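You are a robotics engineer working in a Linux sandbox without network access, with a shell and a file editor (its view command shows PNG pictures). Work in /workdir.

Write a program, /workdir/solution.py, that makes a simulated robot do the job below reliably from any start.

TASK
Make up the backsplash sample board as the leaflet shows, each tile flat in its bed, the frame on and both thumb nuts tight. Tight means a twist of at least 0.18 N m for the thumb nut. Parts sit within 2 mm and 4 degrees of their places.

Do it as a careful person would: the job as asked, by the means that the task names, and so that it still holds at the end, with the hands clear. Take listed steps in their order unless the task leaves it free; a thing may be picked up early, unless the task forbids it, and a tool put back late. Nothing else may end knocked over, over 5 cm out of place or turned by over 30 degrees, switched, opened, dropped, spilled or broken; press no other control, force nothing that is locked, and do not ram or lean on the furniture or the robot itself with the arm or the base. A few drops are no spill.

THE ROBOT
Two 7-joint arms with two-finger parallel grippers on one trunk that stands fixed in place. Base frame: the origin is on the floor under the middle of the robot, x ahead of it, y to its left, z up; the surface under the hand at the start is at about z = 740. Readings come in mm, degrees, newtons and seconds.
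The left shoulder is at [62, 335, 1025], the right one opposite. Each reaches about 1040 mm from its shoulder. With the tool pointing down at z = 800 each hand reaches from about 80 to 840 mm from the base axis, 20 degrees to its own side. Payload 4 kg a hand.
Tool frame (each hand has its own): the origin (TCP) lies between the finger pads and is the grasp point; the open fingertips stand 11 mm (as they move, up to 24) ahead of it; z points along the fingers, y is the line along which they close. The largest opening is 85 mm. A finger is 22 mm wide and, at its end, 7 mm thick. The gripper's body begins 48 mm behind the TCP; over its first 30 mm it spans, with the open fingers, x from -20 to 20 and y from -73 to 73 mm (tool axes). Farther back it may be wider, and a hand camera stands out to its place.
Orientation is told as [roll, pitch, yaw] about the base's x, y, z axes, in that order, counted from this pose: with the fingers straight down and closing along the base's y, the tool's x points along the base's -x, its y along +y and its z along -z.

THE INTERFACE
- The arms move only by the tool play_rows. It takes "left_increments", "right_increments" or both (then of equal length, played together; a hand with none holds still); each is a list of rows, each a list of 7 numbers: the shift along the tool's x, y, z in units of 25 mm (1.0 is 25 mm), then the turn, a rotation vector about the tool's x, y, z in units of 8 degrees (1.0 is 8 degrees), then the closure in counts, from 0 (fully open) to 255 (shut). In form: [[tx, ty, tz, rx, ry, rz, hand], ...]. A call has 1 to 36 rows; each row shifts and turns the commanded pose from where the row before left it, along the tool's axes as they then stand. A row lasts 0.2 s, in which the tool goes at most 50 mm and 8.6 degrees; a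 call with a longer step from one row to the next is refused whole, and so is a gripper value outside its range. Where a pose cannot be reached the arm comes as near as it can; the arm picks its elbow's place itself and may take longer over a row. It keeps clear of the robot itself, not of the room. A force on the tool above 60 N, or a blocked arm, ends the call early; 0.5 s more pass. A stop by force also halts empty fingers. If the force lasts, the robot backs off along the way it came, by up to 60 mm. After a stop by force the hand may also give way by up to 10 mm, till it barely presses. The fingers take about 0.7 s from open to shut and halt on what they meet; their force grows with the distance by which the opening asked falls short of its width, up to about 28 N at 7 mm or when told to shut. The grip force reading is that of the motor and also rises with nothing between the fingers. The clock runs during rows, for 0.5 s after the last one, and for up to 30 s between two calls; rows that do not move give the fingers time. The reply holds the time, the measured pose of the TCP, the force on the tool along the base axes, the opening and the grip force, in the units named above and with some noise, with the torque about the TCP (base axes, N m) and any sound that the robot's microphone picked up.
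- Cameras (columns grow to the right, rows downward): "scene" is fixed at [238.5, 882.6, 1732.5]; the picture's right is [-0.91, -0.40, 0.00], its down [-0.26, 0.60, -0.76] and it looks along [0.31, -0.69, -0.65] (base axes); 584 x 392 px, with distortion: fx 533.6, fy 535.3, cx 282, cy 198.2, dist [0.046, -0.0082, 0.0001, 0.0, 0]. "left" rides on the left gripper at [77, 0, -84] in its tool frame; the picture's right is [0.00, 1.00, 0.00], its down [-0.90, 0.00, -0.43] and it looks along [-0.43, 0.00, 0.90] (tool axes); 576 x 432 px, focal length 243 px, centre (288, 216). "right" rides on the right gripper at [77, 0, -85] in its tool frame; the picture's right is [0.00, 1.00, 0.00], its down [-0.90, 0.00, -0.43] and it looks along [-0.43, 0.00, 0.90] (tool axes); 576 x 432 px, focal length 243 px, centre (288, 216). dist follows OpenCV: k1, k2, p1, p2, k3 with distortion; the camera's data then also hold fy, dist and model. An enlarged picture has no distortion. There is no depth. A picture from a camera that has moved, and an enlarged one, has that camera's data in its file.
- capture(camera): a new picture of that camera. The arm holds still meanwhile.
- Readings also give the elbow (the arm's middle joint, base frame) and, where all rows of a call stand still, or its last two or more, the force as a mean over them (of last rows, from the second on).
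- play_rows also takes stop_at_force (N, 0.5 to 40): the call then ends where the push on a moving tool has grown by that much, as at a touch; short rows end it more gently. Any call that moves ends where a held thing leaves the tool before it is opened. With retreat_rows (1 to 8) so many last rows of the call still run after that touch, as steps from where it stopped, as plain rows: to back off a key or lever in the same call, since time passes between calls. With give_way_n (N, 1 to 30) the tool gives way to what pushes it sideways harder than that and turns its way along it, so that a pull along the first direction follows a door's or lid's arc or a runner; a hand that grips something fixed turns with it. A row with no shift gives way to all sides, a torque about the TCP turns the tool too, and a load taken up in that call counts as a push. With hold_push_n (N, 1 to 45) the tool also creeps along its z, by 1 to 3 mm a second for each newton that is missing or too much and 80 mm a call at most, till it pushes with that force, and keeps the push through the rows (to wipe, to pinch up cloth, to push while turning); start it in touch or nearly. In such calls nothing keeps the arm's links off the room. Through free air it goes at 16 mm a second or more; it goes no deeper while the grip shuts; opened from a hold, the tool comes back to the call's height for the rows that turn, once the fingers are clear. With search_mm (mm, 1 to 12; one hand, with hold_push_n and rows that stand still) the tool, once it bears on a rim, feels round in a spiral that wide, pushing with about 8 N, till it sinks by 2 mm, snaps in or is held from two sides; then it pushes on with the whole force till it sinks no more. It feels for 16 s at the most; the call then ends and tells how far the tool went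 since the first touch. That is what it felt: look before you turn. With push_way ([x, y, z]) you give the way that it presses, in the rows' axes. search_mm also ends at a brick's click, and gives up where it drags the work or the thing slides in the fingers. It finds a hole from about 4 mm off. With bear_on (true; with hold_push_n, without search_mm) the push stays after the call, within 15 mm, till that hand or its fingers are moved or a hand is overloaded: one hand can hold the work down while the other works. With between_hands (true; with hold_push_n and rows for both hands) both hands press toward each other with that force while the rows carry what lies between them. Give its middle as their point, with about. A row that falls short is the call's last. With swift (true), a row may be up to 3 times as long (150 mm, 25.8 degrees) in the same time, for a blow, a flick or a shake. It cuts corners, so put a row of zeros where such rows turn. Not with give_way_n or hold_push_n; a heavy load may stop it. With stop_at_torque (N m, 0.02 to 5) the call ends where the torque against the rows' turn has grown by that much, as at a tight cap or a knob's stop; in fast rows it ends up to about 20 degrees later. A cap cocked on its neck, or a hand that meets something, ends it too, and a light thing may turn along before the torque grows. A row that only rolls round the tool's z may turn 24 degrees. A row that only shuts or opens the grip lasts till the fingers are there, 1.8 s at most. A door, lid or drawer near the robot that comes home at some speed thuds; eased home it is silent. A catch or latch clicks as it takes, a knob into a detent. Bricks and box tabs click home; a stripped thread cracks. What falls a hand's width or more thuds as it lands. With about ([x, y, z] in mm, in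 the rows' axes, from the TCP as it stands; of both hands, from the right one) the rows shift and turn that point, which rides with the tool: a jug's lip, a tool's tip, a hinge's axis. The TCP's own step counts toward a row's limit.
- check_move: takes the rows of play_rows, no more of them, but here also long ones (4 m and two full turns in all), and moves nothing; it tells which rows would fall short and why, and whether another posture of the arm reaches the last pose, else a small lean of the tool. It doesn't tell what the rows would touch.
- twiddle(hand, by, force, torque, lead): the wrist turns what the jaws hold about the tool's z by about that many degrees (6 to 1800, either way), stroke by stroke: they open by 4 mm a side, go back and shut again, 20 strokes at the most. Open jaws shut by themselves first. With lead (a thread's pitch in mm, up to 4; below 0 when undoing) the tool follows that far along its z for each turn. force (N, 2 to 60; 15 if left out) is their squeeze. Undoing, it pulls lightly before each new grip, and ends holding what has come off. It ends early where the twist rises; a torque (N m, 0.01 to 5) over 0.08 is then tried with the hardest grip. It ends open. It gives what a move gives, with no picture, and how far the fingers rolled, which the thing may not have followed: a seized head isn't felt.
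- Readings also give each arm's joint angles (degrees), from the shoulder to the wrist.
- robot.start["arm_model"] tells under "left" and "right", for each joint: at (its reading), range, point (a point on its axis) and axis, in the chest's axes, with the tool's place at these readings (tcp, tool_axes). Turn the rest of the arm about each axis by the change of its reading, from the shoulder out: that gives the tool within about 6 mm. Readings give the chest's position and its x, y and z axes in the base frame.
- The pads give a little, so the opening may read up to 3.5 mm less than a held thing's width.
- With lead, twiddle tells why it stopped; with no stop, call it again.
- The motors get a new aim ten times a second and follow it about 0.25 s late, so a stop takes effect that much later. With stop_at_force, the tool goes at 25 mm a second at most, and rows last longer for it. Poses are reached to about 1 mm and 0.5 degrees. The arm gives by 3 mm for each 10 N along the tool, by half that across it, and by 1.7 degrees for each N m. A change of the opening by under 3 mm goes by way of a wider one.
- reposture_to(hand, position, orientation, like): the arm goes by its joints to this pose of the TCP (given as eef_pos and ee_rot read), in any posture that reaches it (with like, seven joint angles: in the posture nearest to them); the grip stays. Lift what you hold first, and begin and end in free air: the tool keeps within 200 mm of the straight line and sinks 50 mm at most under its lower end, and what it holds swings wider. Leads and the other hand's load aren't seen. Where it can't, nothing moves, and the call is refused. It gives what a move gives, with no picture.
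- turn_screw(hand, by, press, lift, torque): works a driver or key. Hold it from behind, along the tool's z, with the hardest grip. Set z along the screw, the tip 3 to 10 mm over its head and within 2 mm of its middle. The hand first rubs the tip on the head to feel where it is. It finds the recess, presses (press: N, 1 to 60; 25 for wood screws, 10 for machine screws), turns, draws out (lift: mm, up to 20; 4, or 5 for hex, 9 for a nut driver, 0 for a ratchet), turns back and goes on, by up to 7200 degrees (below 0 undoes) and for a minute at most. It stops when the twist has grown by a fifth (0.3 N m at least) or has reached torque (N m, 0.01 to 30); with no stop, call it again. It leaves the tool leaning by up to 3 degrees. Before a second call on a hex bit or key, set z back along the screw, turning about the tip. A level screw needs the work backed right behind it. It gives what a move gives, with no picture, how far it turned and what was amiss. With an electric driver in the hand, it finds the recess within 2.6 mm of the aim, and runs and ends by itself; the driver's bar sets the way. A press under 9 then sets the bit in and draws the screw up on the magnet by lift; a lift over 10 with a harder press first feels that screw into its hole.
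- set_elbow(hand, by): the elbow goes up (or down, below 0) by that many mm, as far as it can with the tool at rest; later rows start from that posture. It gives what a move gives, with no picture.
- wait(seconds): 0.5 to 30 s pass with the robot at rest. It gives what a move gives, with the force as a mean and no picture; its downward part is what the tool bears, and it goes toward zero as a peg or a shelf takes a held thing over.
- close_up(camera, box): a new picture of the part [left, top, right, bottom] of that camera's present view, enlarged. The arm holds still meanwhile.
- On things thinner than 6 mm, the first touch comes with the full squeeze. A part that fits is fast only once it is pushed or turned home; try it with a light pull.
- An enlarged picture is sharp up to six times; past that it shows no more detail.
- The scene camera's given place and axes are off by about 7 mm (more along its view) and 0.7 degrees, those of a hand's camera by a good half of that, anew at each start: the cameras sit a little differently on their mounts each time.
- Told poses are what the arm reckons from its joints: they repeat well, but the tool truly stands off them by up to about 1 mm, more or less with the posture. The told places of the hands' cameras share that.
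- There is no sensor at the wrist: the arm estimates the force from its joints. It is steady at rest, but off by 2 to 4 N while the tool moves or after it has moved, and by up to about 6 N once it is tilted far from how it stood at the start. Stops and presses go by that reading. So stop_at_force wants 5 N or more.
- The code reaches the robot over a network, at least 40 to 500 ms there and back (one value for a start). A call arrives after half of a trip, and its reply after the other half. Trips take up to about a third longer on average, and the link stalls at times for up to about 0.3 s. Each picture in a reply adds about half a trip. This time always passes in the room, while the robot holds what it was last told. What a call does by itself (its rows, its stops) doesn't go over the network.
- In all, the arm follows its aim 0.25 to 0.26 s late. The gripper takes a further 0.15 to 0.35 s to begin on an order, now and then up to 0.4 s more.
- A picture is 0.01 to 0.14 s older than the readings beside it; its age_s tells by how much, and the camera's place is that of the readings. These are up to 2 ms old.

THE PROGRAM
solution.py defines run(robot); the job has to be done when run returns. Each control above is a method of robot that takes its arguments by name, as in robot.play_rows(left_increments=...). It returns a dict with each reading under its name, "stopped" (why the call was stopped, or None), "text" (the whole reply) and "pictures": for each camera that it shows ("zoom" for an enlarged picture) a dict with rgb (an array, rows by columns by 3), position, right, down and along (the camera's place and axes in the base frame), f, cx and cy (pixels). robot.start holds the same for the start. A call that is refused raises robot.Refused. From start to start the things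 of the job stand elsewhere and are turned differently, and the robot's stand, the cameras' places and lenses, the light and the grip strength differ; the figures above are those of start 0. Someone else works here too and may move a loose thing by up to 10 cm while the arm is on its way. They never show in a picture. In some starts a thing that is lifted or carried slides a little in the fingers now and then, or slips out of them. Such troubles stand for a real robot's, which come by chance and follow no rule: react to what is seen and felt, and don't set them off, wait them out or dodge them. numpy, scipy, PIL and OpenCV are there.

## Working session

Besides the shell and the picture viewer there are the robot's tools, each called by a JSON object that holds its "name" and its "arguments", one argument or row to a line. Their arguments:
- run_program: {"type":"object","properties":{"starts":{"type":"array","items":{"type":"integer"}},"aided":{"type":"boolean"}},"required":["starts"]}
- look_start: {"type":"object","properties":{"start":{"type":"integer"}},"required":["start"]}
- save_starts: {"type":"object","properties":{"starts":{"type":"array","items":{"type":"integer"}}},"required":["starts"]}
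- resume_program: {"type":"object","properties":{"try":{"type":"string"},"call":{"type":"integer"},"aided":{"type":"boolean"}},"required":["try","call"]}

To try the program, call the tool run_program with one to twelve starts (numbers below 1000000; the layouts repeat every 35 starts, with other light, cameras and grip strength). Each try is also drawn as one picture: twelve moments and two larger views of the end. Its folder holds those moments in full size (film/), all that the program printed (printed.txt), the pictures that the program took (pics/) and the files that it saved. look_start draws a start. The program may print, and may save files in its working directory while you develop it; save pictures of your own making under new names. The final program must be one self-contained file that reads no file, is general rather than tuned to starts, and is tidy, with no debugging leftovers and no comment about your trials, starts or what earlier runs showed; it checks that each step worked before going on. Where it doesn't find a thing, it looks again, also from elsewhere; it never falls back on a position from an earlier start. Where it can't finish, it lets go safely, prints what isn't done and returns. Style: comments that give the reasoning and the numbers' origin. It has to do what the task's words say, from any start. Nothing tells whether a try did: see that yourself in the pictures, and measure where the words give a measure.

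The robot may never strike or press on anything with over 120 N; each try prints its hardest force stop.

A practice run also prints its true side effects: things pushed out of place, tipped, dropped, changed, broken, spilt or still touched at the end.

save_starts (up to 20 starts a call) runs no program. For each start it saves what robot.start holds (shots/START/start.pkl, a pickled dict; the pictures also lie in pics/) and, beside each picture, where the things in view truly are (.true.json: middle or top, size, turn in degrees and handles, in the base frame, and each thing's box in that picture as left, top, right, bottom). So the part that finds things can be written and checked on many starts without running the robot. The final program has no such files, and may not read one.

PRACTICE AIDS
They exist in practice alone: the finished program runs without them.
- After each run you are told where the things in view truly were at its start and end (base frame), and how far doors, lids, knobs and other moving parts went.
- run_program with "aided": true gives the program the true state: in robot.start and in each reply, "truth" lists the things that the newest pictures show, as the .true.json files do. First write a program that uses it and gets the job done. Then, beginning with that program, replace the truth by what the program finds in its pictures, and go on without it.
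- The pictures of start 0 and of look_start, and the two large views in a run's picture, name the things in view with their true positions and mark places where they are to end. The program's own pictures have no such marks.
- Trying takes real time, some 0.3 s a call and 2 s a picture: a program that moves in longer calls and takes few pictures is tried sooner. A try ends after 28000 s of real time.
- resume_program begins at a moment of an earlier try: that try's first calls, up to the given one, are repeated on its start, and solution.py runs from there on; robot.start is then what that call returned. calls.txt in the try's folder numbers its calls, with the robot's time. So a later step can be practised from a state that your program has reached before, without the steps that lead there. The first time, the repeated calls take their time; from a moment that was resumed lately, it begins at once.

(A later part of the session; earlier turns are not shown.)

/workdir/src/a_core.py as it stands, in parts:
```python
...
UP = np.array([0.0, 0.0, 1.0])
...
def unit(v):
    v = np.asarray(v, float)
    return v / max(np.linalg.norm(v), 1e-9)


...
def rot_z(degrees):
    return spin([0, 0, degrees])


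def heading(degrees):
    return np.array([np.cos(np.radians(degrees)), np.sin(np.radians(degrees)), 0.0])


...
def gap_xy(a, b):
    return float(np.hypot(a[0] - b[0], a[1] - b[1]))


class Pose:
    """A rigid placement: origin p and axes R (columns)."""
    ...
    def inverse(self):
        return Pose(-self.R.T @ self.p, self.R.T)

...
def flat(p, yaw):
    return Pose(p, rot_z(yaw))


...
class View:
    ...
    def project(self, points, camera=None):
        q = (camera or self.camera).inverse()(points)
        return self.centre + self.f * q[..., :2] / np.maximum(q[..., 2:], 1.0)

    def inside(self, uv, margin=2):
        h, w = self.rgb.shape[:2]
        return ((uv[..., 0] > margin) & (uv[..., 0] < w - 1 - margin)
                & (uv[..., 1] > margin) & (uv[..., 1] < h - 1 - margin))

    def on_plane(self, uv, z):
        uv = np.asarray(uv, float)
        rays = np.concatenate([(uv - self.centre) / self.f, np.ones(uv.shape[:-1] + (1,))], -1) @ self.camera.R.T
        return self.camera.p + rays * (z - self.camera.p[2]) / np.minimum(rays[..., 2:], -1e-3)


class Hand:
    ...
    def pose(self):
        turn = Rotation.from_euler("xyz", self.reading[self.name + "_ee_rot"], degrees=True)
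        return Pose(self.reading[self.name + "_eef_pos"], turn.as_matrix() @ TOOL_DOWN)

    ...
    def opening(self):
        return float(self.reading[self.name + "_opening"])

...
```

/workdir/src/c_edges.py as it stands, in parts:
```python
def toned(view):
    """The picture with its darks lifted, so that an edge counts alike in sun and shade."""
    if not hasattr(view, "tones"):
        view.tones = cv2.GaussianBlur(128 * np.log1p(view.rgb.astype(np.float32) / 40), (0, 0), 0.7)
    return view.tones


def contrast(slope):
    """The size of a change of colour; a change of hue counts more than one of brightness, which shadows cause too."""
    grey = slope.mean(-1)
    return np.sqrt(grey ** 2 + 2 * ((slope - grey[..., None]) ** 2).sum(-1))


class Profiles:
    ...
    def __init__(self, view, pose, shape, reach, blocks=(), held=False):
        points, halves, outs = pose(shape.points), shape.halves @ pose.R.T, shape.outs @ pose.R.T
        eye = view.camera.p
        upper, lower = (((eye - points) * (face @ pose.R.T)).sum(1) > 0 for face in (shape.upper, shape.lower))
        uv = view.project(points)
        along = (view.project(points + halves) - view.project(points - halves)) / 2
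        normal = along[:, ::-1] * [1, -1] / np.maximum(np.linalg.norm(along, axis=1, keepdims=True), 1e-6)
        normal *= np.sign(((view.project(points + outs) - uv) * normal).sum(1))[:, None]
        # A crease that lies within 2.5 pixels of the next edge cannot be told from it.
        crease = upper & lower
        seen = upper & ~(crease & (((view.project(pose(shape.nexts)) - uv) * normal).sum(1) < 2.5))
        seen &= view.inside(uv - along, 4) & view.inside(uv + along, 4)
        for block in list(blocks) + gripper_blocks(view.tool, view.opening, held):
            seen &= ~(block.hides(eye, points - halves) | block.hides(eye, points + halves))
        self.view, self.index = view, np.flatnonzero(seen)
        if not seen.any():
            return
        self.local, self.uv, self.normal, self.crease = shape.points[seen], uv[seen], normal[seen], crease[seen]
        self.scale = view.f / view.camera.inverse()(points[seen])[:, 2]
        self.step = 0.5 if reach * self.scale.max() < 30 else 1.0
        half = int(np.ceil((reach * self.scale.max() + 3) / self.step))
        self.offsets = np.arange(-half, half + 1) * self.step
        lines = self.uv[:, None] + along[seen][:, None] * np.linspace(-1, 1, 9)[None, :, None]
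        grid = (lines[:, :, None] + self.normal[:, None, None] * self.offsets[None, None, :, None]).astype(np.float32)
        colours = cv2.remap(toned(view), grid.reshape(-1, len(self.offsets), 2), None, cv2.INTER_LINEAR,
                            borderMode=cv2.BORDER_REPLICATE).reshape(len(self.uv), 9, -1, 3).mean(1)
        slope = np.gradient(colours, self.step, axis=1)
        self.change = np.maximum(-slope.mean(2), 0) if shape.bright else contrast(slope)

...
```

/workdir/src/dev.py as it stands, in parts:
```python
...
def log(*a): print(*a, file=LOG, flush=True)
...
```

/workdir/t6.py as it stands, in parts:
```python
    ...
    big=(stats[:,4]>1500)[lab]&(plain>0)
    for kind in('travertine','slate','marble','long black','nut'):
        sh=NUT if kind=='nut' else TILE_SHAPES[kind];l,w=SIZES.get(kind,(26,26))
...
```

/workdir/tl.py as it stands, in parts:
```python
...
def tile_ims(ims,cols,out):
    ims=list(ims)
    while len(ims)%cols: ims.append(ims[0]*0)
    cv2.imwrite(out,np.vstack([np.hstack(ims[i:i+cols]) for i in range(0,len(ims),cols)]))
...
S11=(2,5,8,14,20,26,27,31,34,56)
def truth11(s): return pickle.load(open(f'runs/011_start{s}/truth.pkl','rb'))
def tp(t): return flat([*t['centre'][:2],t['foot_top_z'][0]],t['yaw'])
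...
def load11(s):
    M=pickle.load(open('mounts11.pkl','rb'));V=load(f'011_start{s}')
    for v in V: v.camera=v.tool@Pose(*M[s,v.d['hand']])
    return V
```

```bash
cd /workdir && cp -r src src_old && cat > src/b_model.py <<'EOF'


# ---------------------------------------------------------------- the parts and the gripper
# Sizes are those of the kit, in mm. Board axes: x along its length, the red edge at -y, z up from its foot.

TABLE = 740.0
THICK = 10.0                                       # of every tile
FLOOR, RIB, BEARER, STUD = 14.0, 18.0, 24.3, 44.0  # tops of the beds' floor, the ribs, the frame's bearers, the studs
STUD_X = 122.0
PLAY = 0.5                                         # between a tile and the ribs, on each side
SIZES = {"travertine": (100, 50), "slate": (64, 23), "short black": (40, 23), "long amber": (92, 23),
         "marble": (40, 23), "long black": (92, 23), "medium amber": (64, 23),
         "frame": (276, 190), "nut": (26, 26), "board": (280, 194)}
HEIGHTS = {"frame": 9.0, "nut": 14.0}
BAR_Y, BAR_WIDTH = 85.0, 20.0                      # the frame's long bars
# The leaflet's beds in its order, row by row towards the red edge: tile, x, y.
BEDS = [("travertine", -52, 54), ("travertine", 52, 54),
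        ("slate", -70, 13.5), ("short black", -14, 13.5), ("long amber", 56, 13.5),
        ("marble", -82, -13.5), ("long black", -12, -13.5), ("medium amber", 70, -13.5),
        ("travertine", -52, -54), ("travertine", 52, -54)]


def tip_reach(opening):
    """How far the fingertips stand ahead of the TCP; they swing on an arc as the gripper shuts."""
    return float(np.interp(opening, [0, 11, 21, 28, 38, 52, 58, 72, 85], [24.3, 24.6, 24.3, 23.9, 22.8, 20.9, 19.6, 16.1, 11.2]))


def counts(opening):
    """The closure that gives this opening."""
    return int(round((85.8 - opening) / 0.339))


class Thing:
    """Something that lies on the table or the board; its pose is that of the middle of its underside."""

    def __init__(self, kind, pose, size=None):
        self.kind, self.pose = kind, pose
        self.size = np.array(size or SIZES[kind], float)
        self.height = HEIGHTS.get(kind, THICK)
        self.width = BAR_WIDTH if kind == "frame" else self.size[1]

    @property
    def on_table(self):
        return self.pose.p[2] < TABLE + 3

    def outline(self, margin=0.0, z=0.0):
        """The corners, then the middles of the sides."""
        signs = np.array([[1, 1], [1, -1], [-1, -1], [-1, 1], [1, 0], [0, -1], [-1, 0], [0, 1]])
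        return self.pose(np.c_[signs * (self.size / 2 + margin), np.full(8, z)])

    def gap(self, other, shifts=(0, 0, 0)):
        """The room between two footprints (separating axes), with this one shifted; below zero they overlap."""
        axes = np.c_[self.pose.R[:2, :2], other.pose.R[:2, :2]]
        halves = np.abs(axes.T @ axes) @ np.r_[self.size, other.size] / 2
        return (np.abs((self.pose.p - other.pose.p + shifts)[..., :2] @ axes) - halves).max(-1)


class Block:
    """A box that may hide edges from a camera, given by its ends along the axes of a pose."""

    def __init__(self, pose, x, y, z):
        ends = np.array([x, y, z], float)
        self.pose, self.half = pose @ Pose(ends.mean(1)), np.abs(ends[:, 1] - ends[:, 0]) / 2

    def hides(self, eye, points):
        """Which points lie behind the box as seen from eye (slab test)."""
        back = self.pose.inverse()
        start = back(eye)
        rays = back(points) - start
        rays = np.where(np.abs(rays) < 1e-9, 1e-9, rays)
        a, b = (-self.half - start) / rays, (self.half - start) / rays
        enter, leave = np.minimum(a, b).max(-1), np.maximum(a, b).min(-1)
        return (enter < leave) & (enter < 0.995) & (leave > 0)


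def gripper_blocks(tool, opening, held=False):
    """Boxes round the palm and the finger links; a held thing shows right up to the pads."""
    half, tip = opening / 2, tip_reach(opening)
    inner = half - (0.3 if held else 1.0)
    blocks = [Block(tool, (-40, 40), (-42, 42), (-140, -46))]
    for s in (1, -1):
        blocks += [Block(tool, (-12.5, 12.5), (s * inner, s * (half + 9)), (tip - 42, tip + 1)),
                   Block(tool, (-16, 16), (s * (half + 4), s * (half + 22)), (tip - 60, tip - 12)),
                   Block(tool, (-21, 21), (s * 0.85 * half, s * (half + 38)), (-75, tip - 44)),
                   Block(tool, (-21, 21), (s * 0.5 * half, s * 76), (-75, -42))]
    return blocks


def part_blocks(kind, pose, margin=0.0):
    """Boxes round a part, or round what stands up from the board."""
    if kind == "board":
        return [block for s in (1, -1) for block in (Block(pose, (s * 108, s * 135.5), (-50.5, 50.5), (FLOOR, BEARER)),
                                                     Block(pose, (s * 118, s * 126), (-4, 4), (BEARER, STUD)))]
    x, y = np.array(SIZES[kind]) / 2 + margin
    z = (0, HEIGHTS.get(kind, THICK) + margin)
    if kind == "frame":
        return [block for s in (1, -1) for block in (Block(pose, (-x, x), (s * (75 - margin), s * y), z),
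                                                     Block(pose, (s * (98 - margin), s * x), (-y, y), z))]
    return [Block(pose, (-x, x), (-y, y), z)]


class Shape:
    """Short straight pieces of a thing's edges, in the thing's own axes.

    A rim is given by its section: the corners (outward, height) of the wall from the top face down.
    A white rim is known to be brighter than what lies beside it.
    """

    def __init__(self):
        self.pieces, self.white = [], []

    def piece(self, middle, half, out, section, white=False):
        corners = [middle + out * r + UP * z for r, z in section]
        faces = [UP] + [unit(out * (a[1] - b[1]) + UP * (b[0] - a[0])) for a, b in zip(section, section[1:])] + [-UP]
        for i, corner in enumerate(corners):
            self.pieces.append([corner, half, out, faces[i], faces[i + 1], corners[min(i + 1, len(corners) - 1)]])
            self.white.append(white)

    def rectangle(self, middle, size, section, hole=False, white=False, piece=10.0, trim=2.0):
        for out in np.array([[1, 0, 0], [-1, 0, 0], [0, 1, 0], [0, -1, 0]]):
            along = np.abs(np.cross(out, UP))
            run = along[:2] @ size - 2 * trim
            n = max(2, int(round(run / piece)))
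            for i in range(n):
                self.piece(middle + out * np.r_[size, 0] / 2 + along * run * ((i + 0.5) / n - 0.5), along * run / n / 2,
                           -out if hole else out, section, white)
        return self

    def circle(self, diameter, section, n, hole=False):
        for angle in np.arange(n) * 360.0 / n:
            out = heading(angle)
            self.piece(out * diameter / 2, heading(angle + 90) * diameter / n, -out if hole else out, section)
        return self

    def done(self):
        self.points, self.halves, self.outs, self.upper, self.lower, self.nexts = np.array(self.pieces, float).transpose(1, 0, 2)
        self.white = np.array(self.white)
        self.on_top = self.upper[:, 2] > 0.999
        return self


TILE_SECTION = [(-0.9, THICK), (0, THICK - 0.9), (0, 0)]  # the top edge is bevelled
RIB_SECTION = [(0, RIB), (-0.35, FLOOR)]
FRAME_SECTION = [(-0.5, 9), (0, 8.4), (-0.3, 0)]


def board_shape(laid=()):
    """The ribs round the empty beds and the tiles in the others."""
    shape = Shape().rectangle((0, 0, 0), (213, 167), RIB_SECTION, white=True)
    for bed in BEDS:
        kind, x, y = bed
        if bed in laid:
            shape.rectangle((x, y, FLOOR), SIZES[kind], TILE_SECTION[:2])
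        else:
            shape.rectangle((x, y, 0), np.add(SIZES[kind], 2 * PLAY), RIB_SECTION, hole=True, white=True, trim=3)
    return shape.done()


GRID = board_shape()
SHAPES = {kind: Shape().rectangle((0, 0, 0), SIZES[kind], TILE_SECTION, piece=5).done() for kind, _, _ in BEDS}
SHAPES["frame"] = (Shape().rectangle((0, 0, 0), SIZES["frame"], FRAME_SECTION)
                   .rectangle((0, 0, 0), (196, 150), FRAME_SECTION, hole=True).done())
SHAPES["nut"] = Shape().circle(24, [(0, 14), (1, 13)], 24).circle(6.6, [(0, 14), (0, 13)], 12, hole=True).done()
EOF
python3 - <<'EOF'
import re
s=open('/workdir/src/c_edges.py').read()
s=s.replace("self.change = np.maximum(-slope.mean(2), 0) if shape.bright else contrast(slope)","self.change = np.where(shape.white[seen, None], np.maximum(-slope.mean(2), 0), contrast(slope))")
open('/workdir/src/c_edges.py','w').write(s)
EOF
cat > src/d_survey.py <<'EOF'


# ---------------------------------------------------------------- finding the parts on the table

CELL = 2.0                          # mm; about what the survey pictures resolve
CORNER = np.array([420.0, -880.0])  # the map covers all that the arms can reach in front of the robot
CELLS = (320, 880)
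BINS = 16                           # directions in which edges are told apart
# Each material beside the grey table, which cancels the light and the camera's cast:
# log of the brightness ratio and its tolerance, log of the red/blue ratio and its tolerance.
LOOKS = {"frame": (-0.8, 0.6, 0.45, 0.4), "travertine": (0.25, 0.2, 0.27, 0.15), "amber": (-0.7, 0.35, 1.17, 0.35),
         "black": (-1.35, 0.45, -0.05, 0.25), "marble": (0.35, 0.25, 0.1, 0.15), "nut": (-0.3, 1.0, 1.3, 0.9),
         "slate": (-0.1, 0.2, -0.12, 0.1)}


def material(kind):
    return kind.split()[-1]


def cell_of(points):
    index = np.rint((np.asarray(points)[..., :2] - CORNER) / CELL).astype(int)
    return np.clip(index[..., 0], 0, CELLS[0] - 1), np.clip(index[..., 1], 0, CELLS[1] - 1)


def convex_cover(rows, columns):
    hull = cv2.convexHull(np.c_[columns, rows].astype(np.int32))
    return cv2.fillConvexPoly(np.zeros(CELLS, np.uint8), hull, 1) > 0


def footprint(thing, margin=0.0):
    return convex_cover(*cell_of(thing.outline(margin)))


class Plan:
    """The survey pictures joined into one view from above, true to scale at the height z."""

    def __init__(self, views, z):
        self.z = z
        xy = CORNER + CELL * np.stack(np.indices(CELLS), -1)
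        places = np.dstack([xy, np.full(CELLS, z)])
        self.rgb = np.zeros(CELLS + (3,), np.float32)
        self.source = np.full(CELLS, -1)
        slopes = np.zeros((2,) + self.rgb.shape, np.float32)
        nearest = np.full(CELLS, np.inf)
        for number, view in enumerate(views):
            uv = view.project(places).astype(np.float32)
            off = np.where(view.inside(uv, 4), np.linalg.norm(xy - view.on_plane(view.centre, z)[:2], axis=-1), np.inf)
            taken = off < nearest
            for block in gripper_blocks(view.tool, view.opening):
                taken[taken] = ~block.hides(view.camera.p, places[taken])
            nearest[taken], self.source[taken] = off[taken], number
            self.rgb[taken] = cv2.remap(view.rgb, uv, None, cv2.INTER_LINEAR)[taken]
            # Slopes are taken picture by picture, so that the seams make no edges.
            slopes[:, taken] = np.array(np.gradient(cv2.remap(toned(view), uv, None, cv2.INTER_LINEAR), axis=(0, 1)))[:, taken]
        change = np.array([contrast(slopes[0] * np.float32(np.cos(a)) + slopes[1] * np.float32(np.sin(a)))
                           for a in np.arange(BINS) * np.pi / BINS])
        strongest = change.max(0)
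        # An edge counts up to 1, mostly in its own direction, and may lie a cell or two off.
        self.edges = [cv2.blur(cv2.dilate(c / (c + 5) * (c / (strongest + 1e-3)) ** 4, np.ones((3, 3))), (3, 3)) for c in change]
        # Plain ground: stretches without edges that are larger than the largest tile (1250 cells).
        smooth = ((cv2.blur(strongest, (3, 3)) < 3) & (self.source >= 0)).astype(np.uint8)
        _, self.patches, stats, _ = cv2.connectedComponentsWithStats(cv2.morphologyEx(smooth, cv2.MORPH_OPEN, np.ones((3, 3))),
                                                                     connectivity=4)
        self.plain = (stats[:, cv2.CC_STAT_AREA] > 1500)[self.patches] & (self.patches > 0)
        self.plain_cells = np.argwhere(self.plain[::3, ::3]) * 3

    def match(self, shape, yaws):
        """For each cell, how well the shape's top outline fits there, and at which yaw; the worst side weighs most."""
        pad = 100
        edges = [np.pad(edge, pad) for edge in self.edges]
        points, outs = shape.points[shape.on_top], shape.outs[shape.on_top]
        facing = np.arctan2(outs[:, 1], outs[:, 0])
        side_of = np.rint(facing / (np.pi / 2)).astype(int) % 4
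        best, turn = np.zeros(CELLS, np.float32), np.zeros(CELLS, np.float32)
        for yaw in yaws:
            sides = np.zeros((4,) + CELLS, np.float32)
            steps = np.rint(points @ rot_z(yaw).T / CELL).astype(int) + pad
            bins = np.rint((facing + np.radians(yaw)) / np.pi * BINS).astype(int) % BINS
            for (i, j, _), k, side in zip(steps, bins, side_of):
                sides[side] += edges[k][i:i + CELLS[0], j:j + CELLS[1]]
            sides /= np.bincount(side_of).astype(np.float32)[:, None, None]
            score = np.sqrt(sides.mean(0) * sides.min(0))
            turn[score > best] = yaw
            best = np.maximum(best, score)
        return cv2.blur(best, (3, 3)), turn

    def candidates(self, shape, yaws, most, within=True):
        """The best separate matches, as (score, pose of the shape)."""
        score, turn = self.match(shape, yaws)
        score *= within
        found = []
        for _ in range(most):
            i, j = np.unravel_index(score.argmax(), CELLS)
            place = np.r_[CORNER + CELL * np.array([i, j]), self.z - shape.points[:, 2].max()]
            found.append((float(score[i, j]), flat(place, turn[i, j])))
            cv2.circle(score, (int(j), int(i)), 8, 0, -1)
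        return found

    def unlikeness(self, thing):
        """How far the face of a supposed part is from its material's colour, and from being even."""
        face = footprint(thing, -4) & (self.source >= 0)
        if thing.kind == "frame":
            face &= ~footprint(Thing("opening", thing.pose, (204, 158)))
        if face.sum() < 10 or not len(self.plain_cells):
            return 1.0
        source = np.bincount(self.source[face]).argmax()
        colours = np.log(self.rgb[face & (self.source == source)] + 4)
        away = np.linalg.norm(self.plain_cells - cell_of(thing.pose.p), axis=1) + 200 * (self.source[tuple(self.plain_cells.T)] != source)
        ground = np.log(np.median(self.rgb[tuple(self.plain_cells[np.argsort(away)[:200]].T)], 0) + 4)
        colour = np.median(colours, 0)
        uneven = np.percentile(np.abs(colours - colour).max(1), 70)
        light, light_range, warmth, warmth_range = LOOKS[material(thing.kind)]
        colour -= ground
        return (0.05 * ((colour.mean() - light) / light_range) ** 2 + 0.05 * ((colour[0] - colour[2] - warmth) / warmth_range) ** 2
                + 0.3 * max(0.0, uneven - (0.5 if thing.kind == "nut" else 0.2)))

    def rated(self, kind, within):
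        """Supposed parts of a kind with their ratings, the best first."""
        yaws = [0] if kind == "nut" else range(0, 180, 2 if kind == "frame" else 4)
        things = [(score, Thing(kind, pose)) for score, pose in self.candidates(SHAPES[kind], yaws, 15, within)]
        return sorted(((score - self.unlikeness(thing), thing) for score, thing in things), key=lambda pair: -pair[0])

    def table_top(self, things):
        """The bare table and what lies under the things: the plain ground that reaches in between them."""
        between = convex_cover(*cell_of(np.concatenate([thing.outline(-12) for thing in things])))
        top = np.isin(self.patches, np.unique(self.patches[between & self.plain]))
        hull = convex_cover(*np.nonzero(top | between))
        for thing in things:
            top |= footprint(thing, 20)  # with its shadow
        return (cv2.morphologyEx(top.astype(np.uint8), cv2.MORPH_CLOSE, np.ones((9, 9))) > 0) & hull


def find_parts(views, board, kinds, placed, doubts):
    """The loose parts of these kinds, and the table top. A part that is missing there is sought on the board.

    placed are the parts that are built in; doubts are supposed parts that a close look did not bear out.
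    """
    def take(plan, kind, within, apart_from):
        rated = [(rating - 0.1 * sum(doubt.kind == kind and gap_xy(doubt.pose.p, thing.pose.p) < 6 for doubt in doubts), thing)
                 for rating, thing in plan.rated(kind, within)]
        for rating, thing in sorted(rated, key=lambda pair: -pair[0]):
            # True parts rate 0.55 to 0.85, chance likenesses in the room mostly under 0.4.
            if rating > 0.45 and missing(kind) and all(thing.gap(other) > -5 for other in found + apart_from
                                                       if other.kind != "frame"):
                found.append(thing)

    def missing(kind):
        return kinds.count(kind) > sum(thing.kind == kind for thing in found)

    found = []
    low, high = Plan(views, TABLE + THICK), None
    # Parts lie on plain ground, which rules out the leaflet's pictures and the clutter beyond.
    ground = (cv2.blur(low.plain.astype(np.float32), (71, 71)) > 0.1) & ~footprint(board)
    for kind in sorted(set(kinds), key=lambda kind: (list(LOOKS).index(material(kind)), -SIZES[kind][0])):
        take(low, kind, ground, [board])
        if missing(kind):
            # On the ribs a tile's top is 28 mm over the table, on other tiles 34 mm.
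            high = high or Plan(views, TABLE + 31)
            within = footprint(board, 30)
            for thing in placed:
                if thing.kind == kind:
                    within &= ~footprint(Thing(kind, thing.pose, (12, 12)))
            take(high, kind, within, [])
    return found, Plan(views, TABLE).table_top(found + [board])
EOF
sed -i 's/^def dblock.*/&/' tl.py
cat > t8.py <<'EOF'
from tl import *
KIND=[b[0] for b in BEDS]+['frame','nut','nut']
ims=[]
orig=Plan.rated
def rated(self,kind,within):
    r=orig(self,kind,within);n=KIND.count(kind)
    print(' ',kind[:7],f'{r[n-1][0]:.2f}/{r[n][0]:.2f}',end='');return r
Plan.rated=rated
for s in S11:
    T=truth11(s);t0=time.time()
    V=[v for v in load11(s) if v.tag=='survey']
    B=Thing('board',tp(T[0]))
    found,top=find_parts(V,B,KIND,[],[])
    print('\n',s,len(found),round(time.time()-t0,1),[ (f.kind,round(min(gap_xy(f.pose.p,t['centre']) for t in T))) for f in found if min(gap_xy(f.pose.p,t['centre']) for t in T)>3.5])
    im=Plan(V,740).rgb.astype(np.uint8); im[~top]//=3; im[~top,0]+=60
    for f in found:
        r,c=cell_of(f.outline()[:4]);cv2.polylines(im,[np.c_[c,r].astype(np.int32)],True,(0,255,0))
    ims.append(im[::-1,::-1,::-1])
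tile_ims(ims,2,'pics/plans.png')
EOF
python3 t8.py
```

```text
  frame 0.67/0.44  travert 0.74/0.45  long am 0.79/0.55  medium  0.84/0.30  long bl 0.77/0.26  short b 0.78/0.49  marble 0.81/0.34  nut 0.81/0.43  slate 0.64/-0.21
 2 13 3.6 [('travertine', 4), ('travertine', 4), ('travertine', 4), ('travertine', 4)]
  frame 0.61/0.39  travert 0.74/0.37  long am 0.84/0.64  medium  0.85/0.34  long bl 0.81/0.45  short b 0.79/0.52  marble 0.73/0.59  nut 0.76/0.55  slate 0.68/0.25
 5 13 3.6 []
  frame 0.69/0.54  travert 0.75/-0.05  long am 0.76/0.46  medium  0.81/0.20  long bl 0.79/0.57  short b 0.81/0.53  marble 0.77/0.29  nut 0.80/0.57  slate 0.21/0.11  slate nan/nan
 8 12 4.4 [('frame', 4), ('travertine', 6), ('long amber', 4), ('medium amber', 4)]
  frame 0.70/0.58  travert 0.73/0.39  long am 0.78/0.55  medium  0.84/0.41  long bl 0.81/0.44  short b 0.66/0.50  marble 0.76/0.10  nut 0.81/0.67  slate 0.56/0.37
 14 13 3.2 [('travertine', 4)]
  frame 0.63/0.45  travert 0.76/0.38  long am 0.83/0.63  medium  0.84/0.49  long bl 0.79/0.43  short b 0.78/0.57  marble 0.75/0.46  nut 0.84/0.58  slate 0.74/0.61
 20 13 3.1 []
  frame 0.69/0.55  travert 0.74/0.19  long am 0.84/0.50  medium  0.81/0.33  long bl 0.80/0.49  short b 0.79/0.49  marble 0.73/0.23  nut 0.77/0.73  slate 0.67/0.12
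 26 13 3.1 [('frame', 4), ('travertine', 4), ('travertine', 4), ('travertine', 5), ('long amber', 4), ('medium amber', 4), ('long black', 5), ('slate', 4)]
  frame 0.72/0.64  travert 0.75/0.46  long am 0.82/0.49  medium  0.81/0.22  long bl 0.80/0.61  short b 0.82/0.59  marble 0.78/0.44  nut 0.81/0.67  slate 0.74/0.60
 27 13 3.2 [('nut', 4)]
  frame 0.66/0.44  travert 0.77/0.54  long am 0.83/0.57  medium  0.82/0.17  long bl 0.79/0.39  short b 0.78/0.55  marble 0.75/0.49  nut 0.76/0.65  slate 0.66/0.47
 31 13 3.3 [('short black', 4)]
  frame 0.71/0.63  travert 0.79/0.21  long am 0.82/0.69  medium  0.82/0.33  long bl 0.81/0.46  short b 0.80/0.45  marble 0.81/0.44  nut 0.68/0.45  slate 0.68/0.18
 34 13 3.2 [('long black', 4)]
  frame 0.62/0.47  travert 0.75/0.39  long am 0.82/0.42  medium  0.84/0.51  long bl 0.82/0.45  short b 0.77/0.50  marble 0.76/0.41  nut 0.76/0.44  slate 0.55/0.24
 56 13 3.1 []/workdir/src/d_survey.py:82: RuntimeWarning: invalid value encountered in sqrt
  score = np.sqrt(sides.mean(0) * sides.min(0))
```

View /workdir/pics/plans.png

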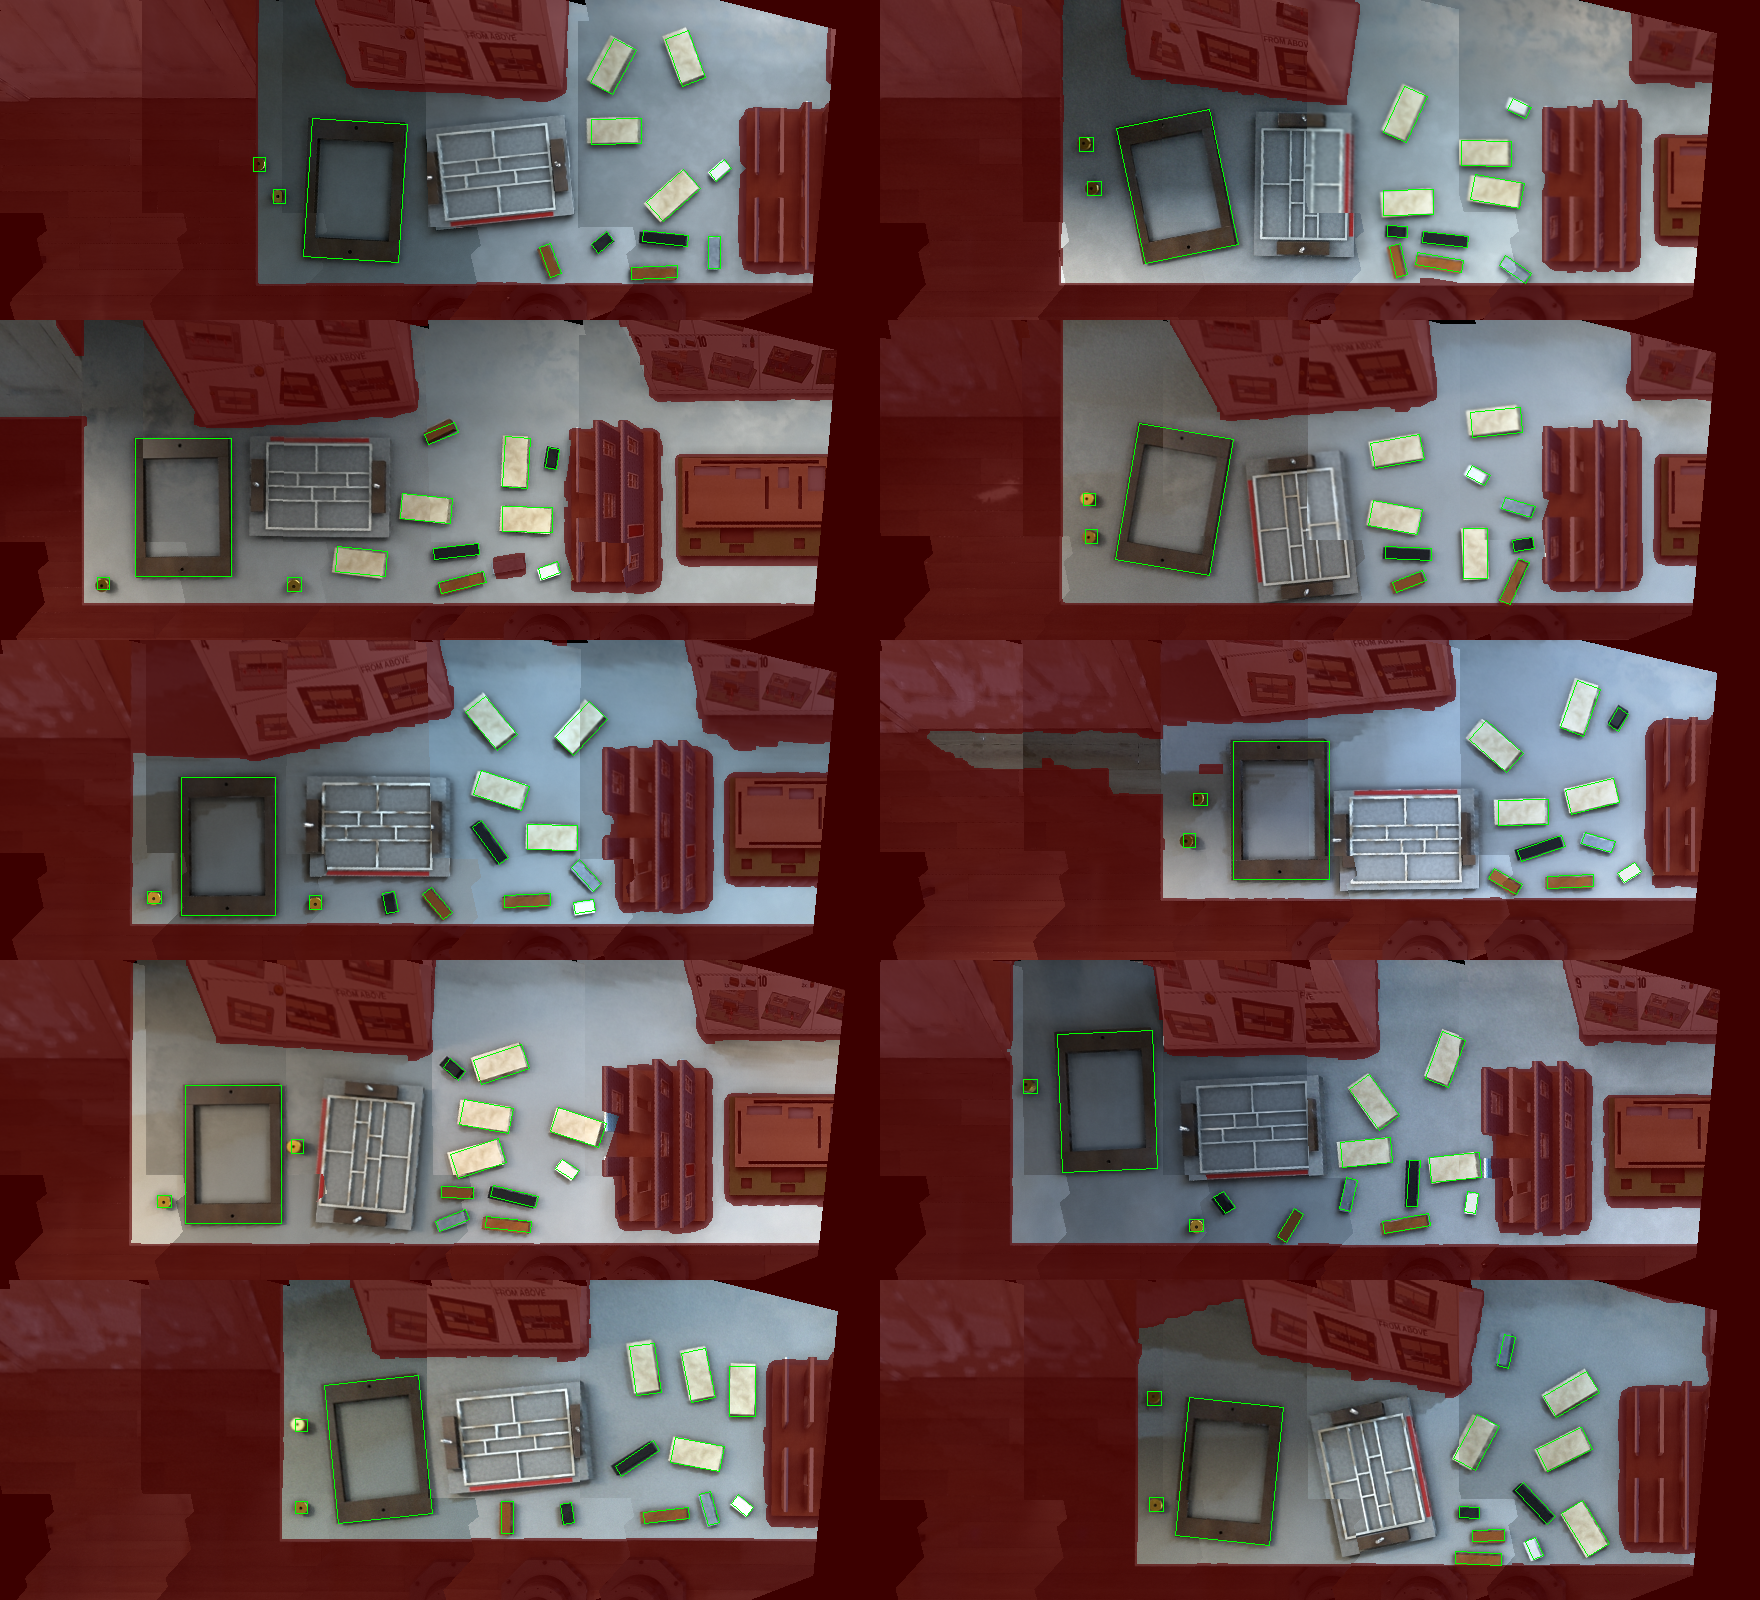

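```bash
cd /workdir && python3 - <<'EOF'
s=open('src/d_survey.py').read()
s=s.replace("score = np.sqrt(sides.mean(0) * sides.min(0))","score = np.sqrt(np.maximum(sides.mean(0) * sides.min(0), 0))")
s=s.replace("self.candidates(SHAPES[kind], yaws, 15, within)","self.candidates(SHAPES[kind], yaws, 50, within) if score > 0.4")
s=s.replace("""        hull = convex_cover(*np.nonzero(top | between))
""","""        # In deep shade the table's end may not show, so nothing beyond the outermost things counts.
        hull = convex_cover(*np.nonzero((top | between) & between.any(0)))
""")
s=s.replace("""        rated = [(rating - 0.1 * sum(doubt.kind == kind and gap_xy(doubt.pose.p, thing.pose.p) < 6 for doubt in doubts), thing)
                 for rating, thing in plan.rated(kind, within)]
""","""        # The leaflet stands at the back and pictures the parts, so what lies far back counts for less.
        rated = [(rating - 0.1 * sum(doubt.kind == kind and gap_xy(doubt.pose.p, thing.pose.p) < 6 for doubt in doubts)
                  - 0.002 * max(0.0, thing.pose.p[0] - 900), thing) for rating, thing in plan.rated(kind, within)]
""")
s=s.replace('''        """Supposed parts of a kind with their ratings, the best first."""''','''        """Supposed parts of a kind with their ratings."""''')
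s=s.replace("return sorted(((score - self.unlikeness(thing), thing) for score, thing in things), key=lambda pair: -pair[0])","return [(score - self.unlikeness(thing), thing) for score, thing in things]")
open('src/d_survey.py','w').write(s)
s=open('t8.py').read()
s=s.replace("r=orig(self,kind,within);","r=sorted(orig(self,kind,within),key=lambda p:-p[0])+[(0,None)]*0;")
open('t8.py','w').write(s)
EOF
python3 t8.py | cut -c1-200 | grep -A1 slate | grep -v '^--' | cut -c1-175 | awk 'NR%2==1{print $(NF-3),$(NF-2),$(NF-1),$NF} NR%2==0{print $1,$2,$3}' | paste - -
```

```text
nut 0.81/0.43 slate 0.64/0.40	2 13 4.4
nut 0.76/0.55 slate 0.68/0.41	5 13 4.3
nut 0.80/0.57 slate 0.58/0.50	8 13 4.2
nut 0.81/0.67 slate 0.56/0.42	14 13 4.2
nut 0.84/0.58 slate 0.74/0.61	20 13 4.0
nut 0.77/0.73 slate 0.67/0.39	26 13 4.1
nut 0.81/0.67 slate 0.74/0.60	27 13 4.2
nut 0.76/0.65 slate 0.66/0.47	31 13 4.0
nut 0.68/0.45 slate 0.68/0.42	34 13 3.9
nut 0.76/0.44 slate 0.55/0.24	56 13 4.0
```

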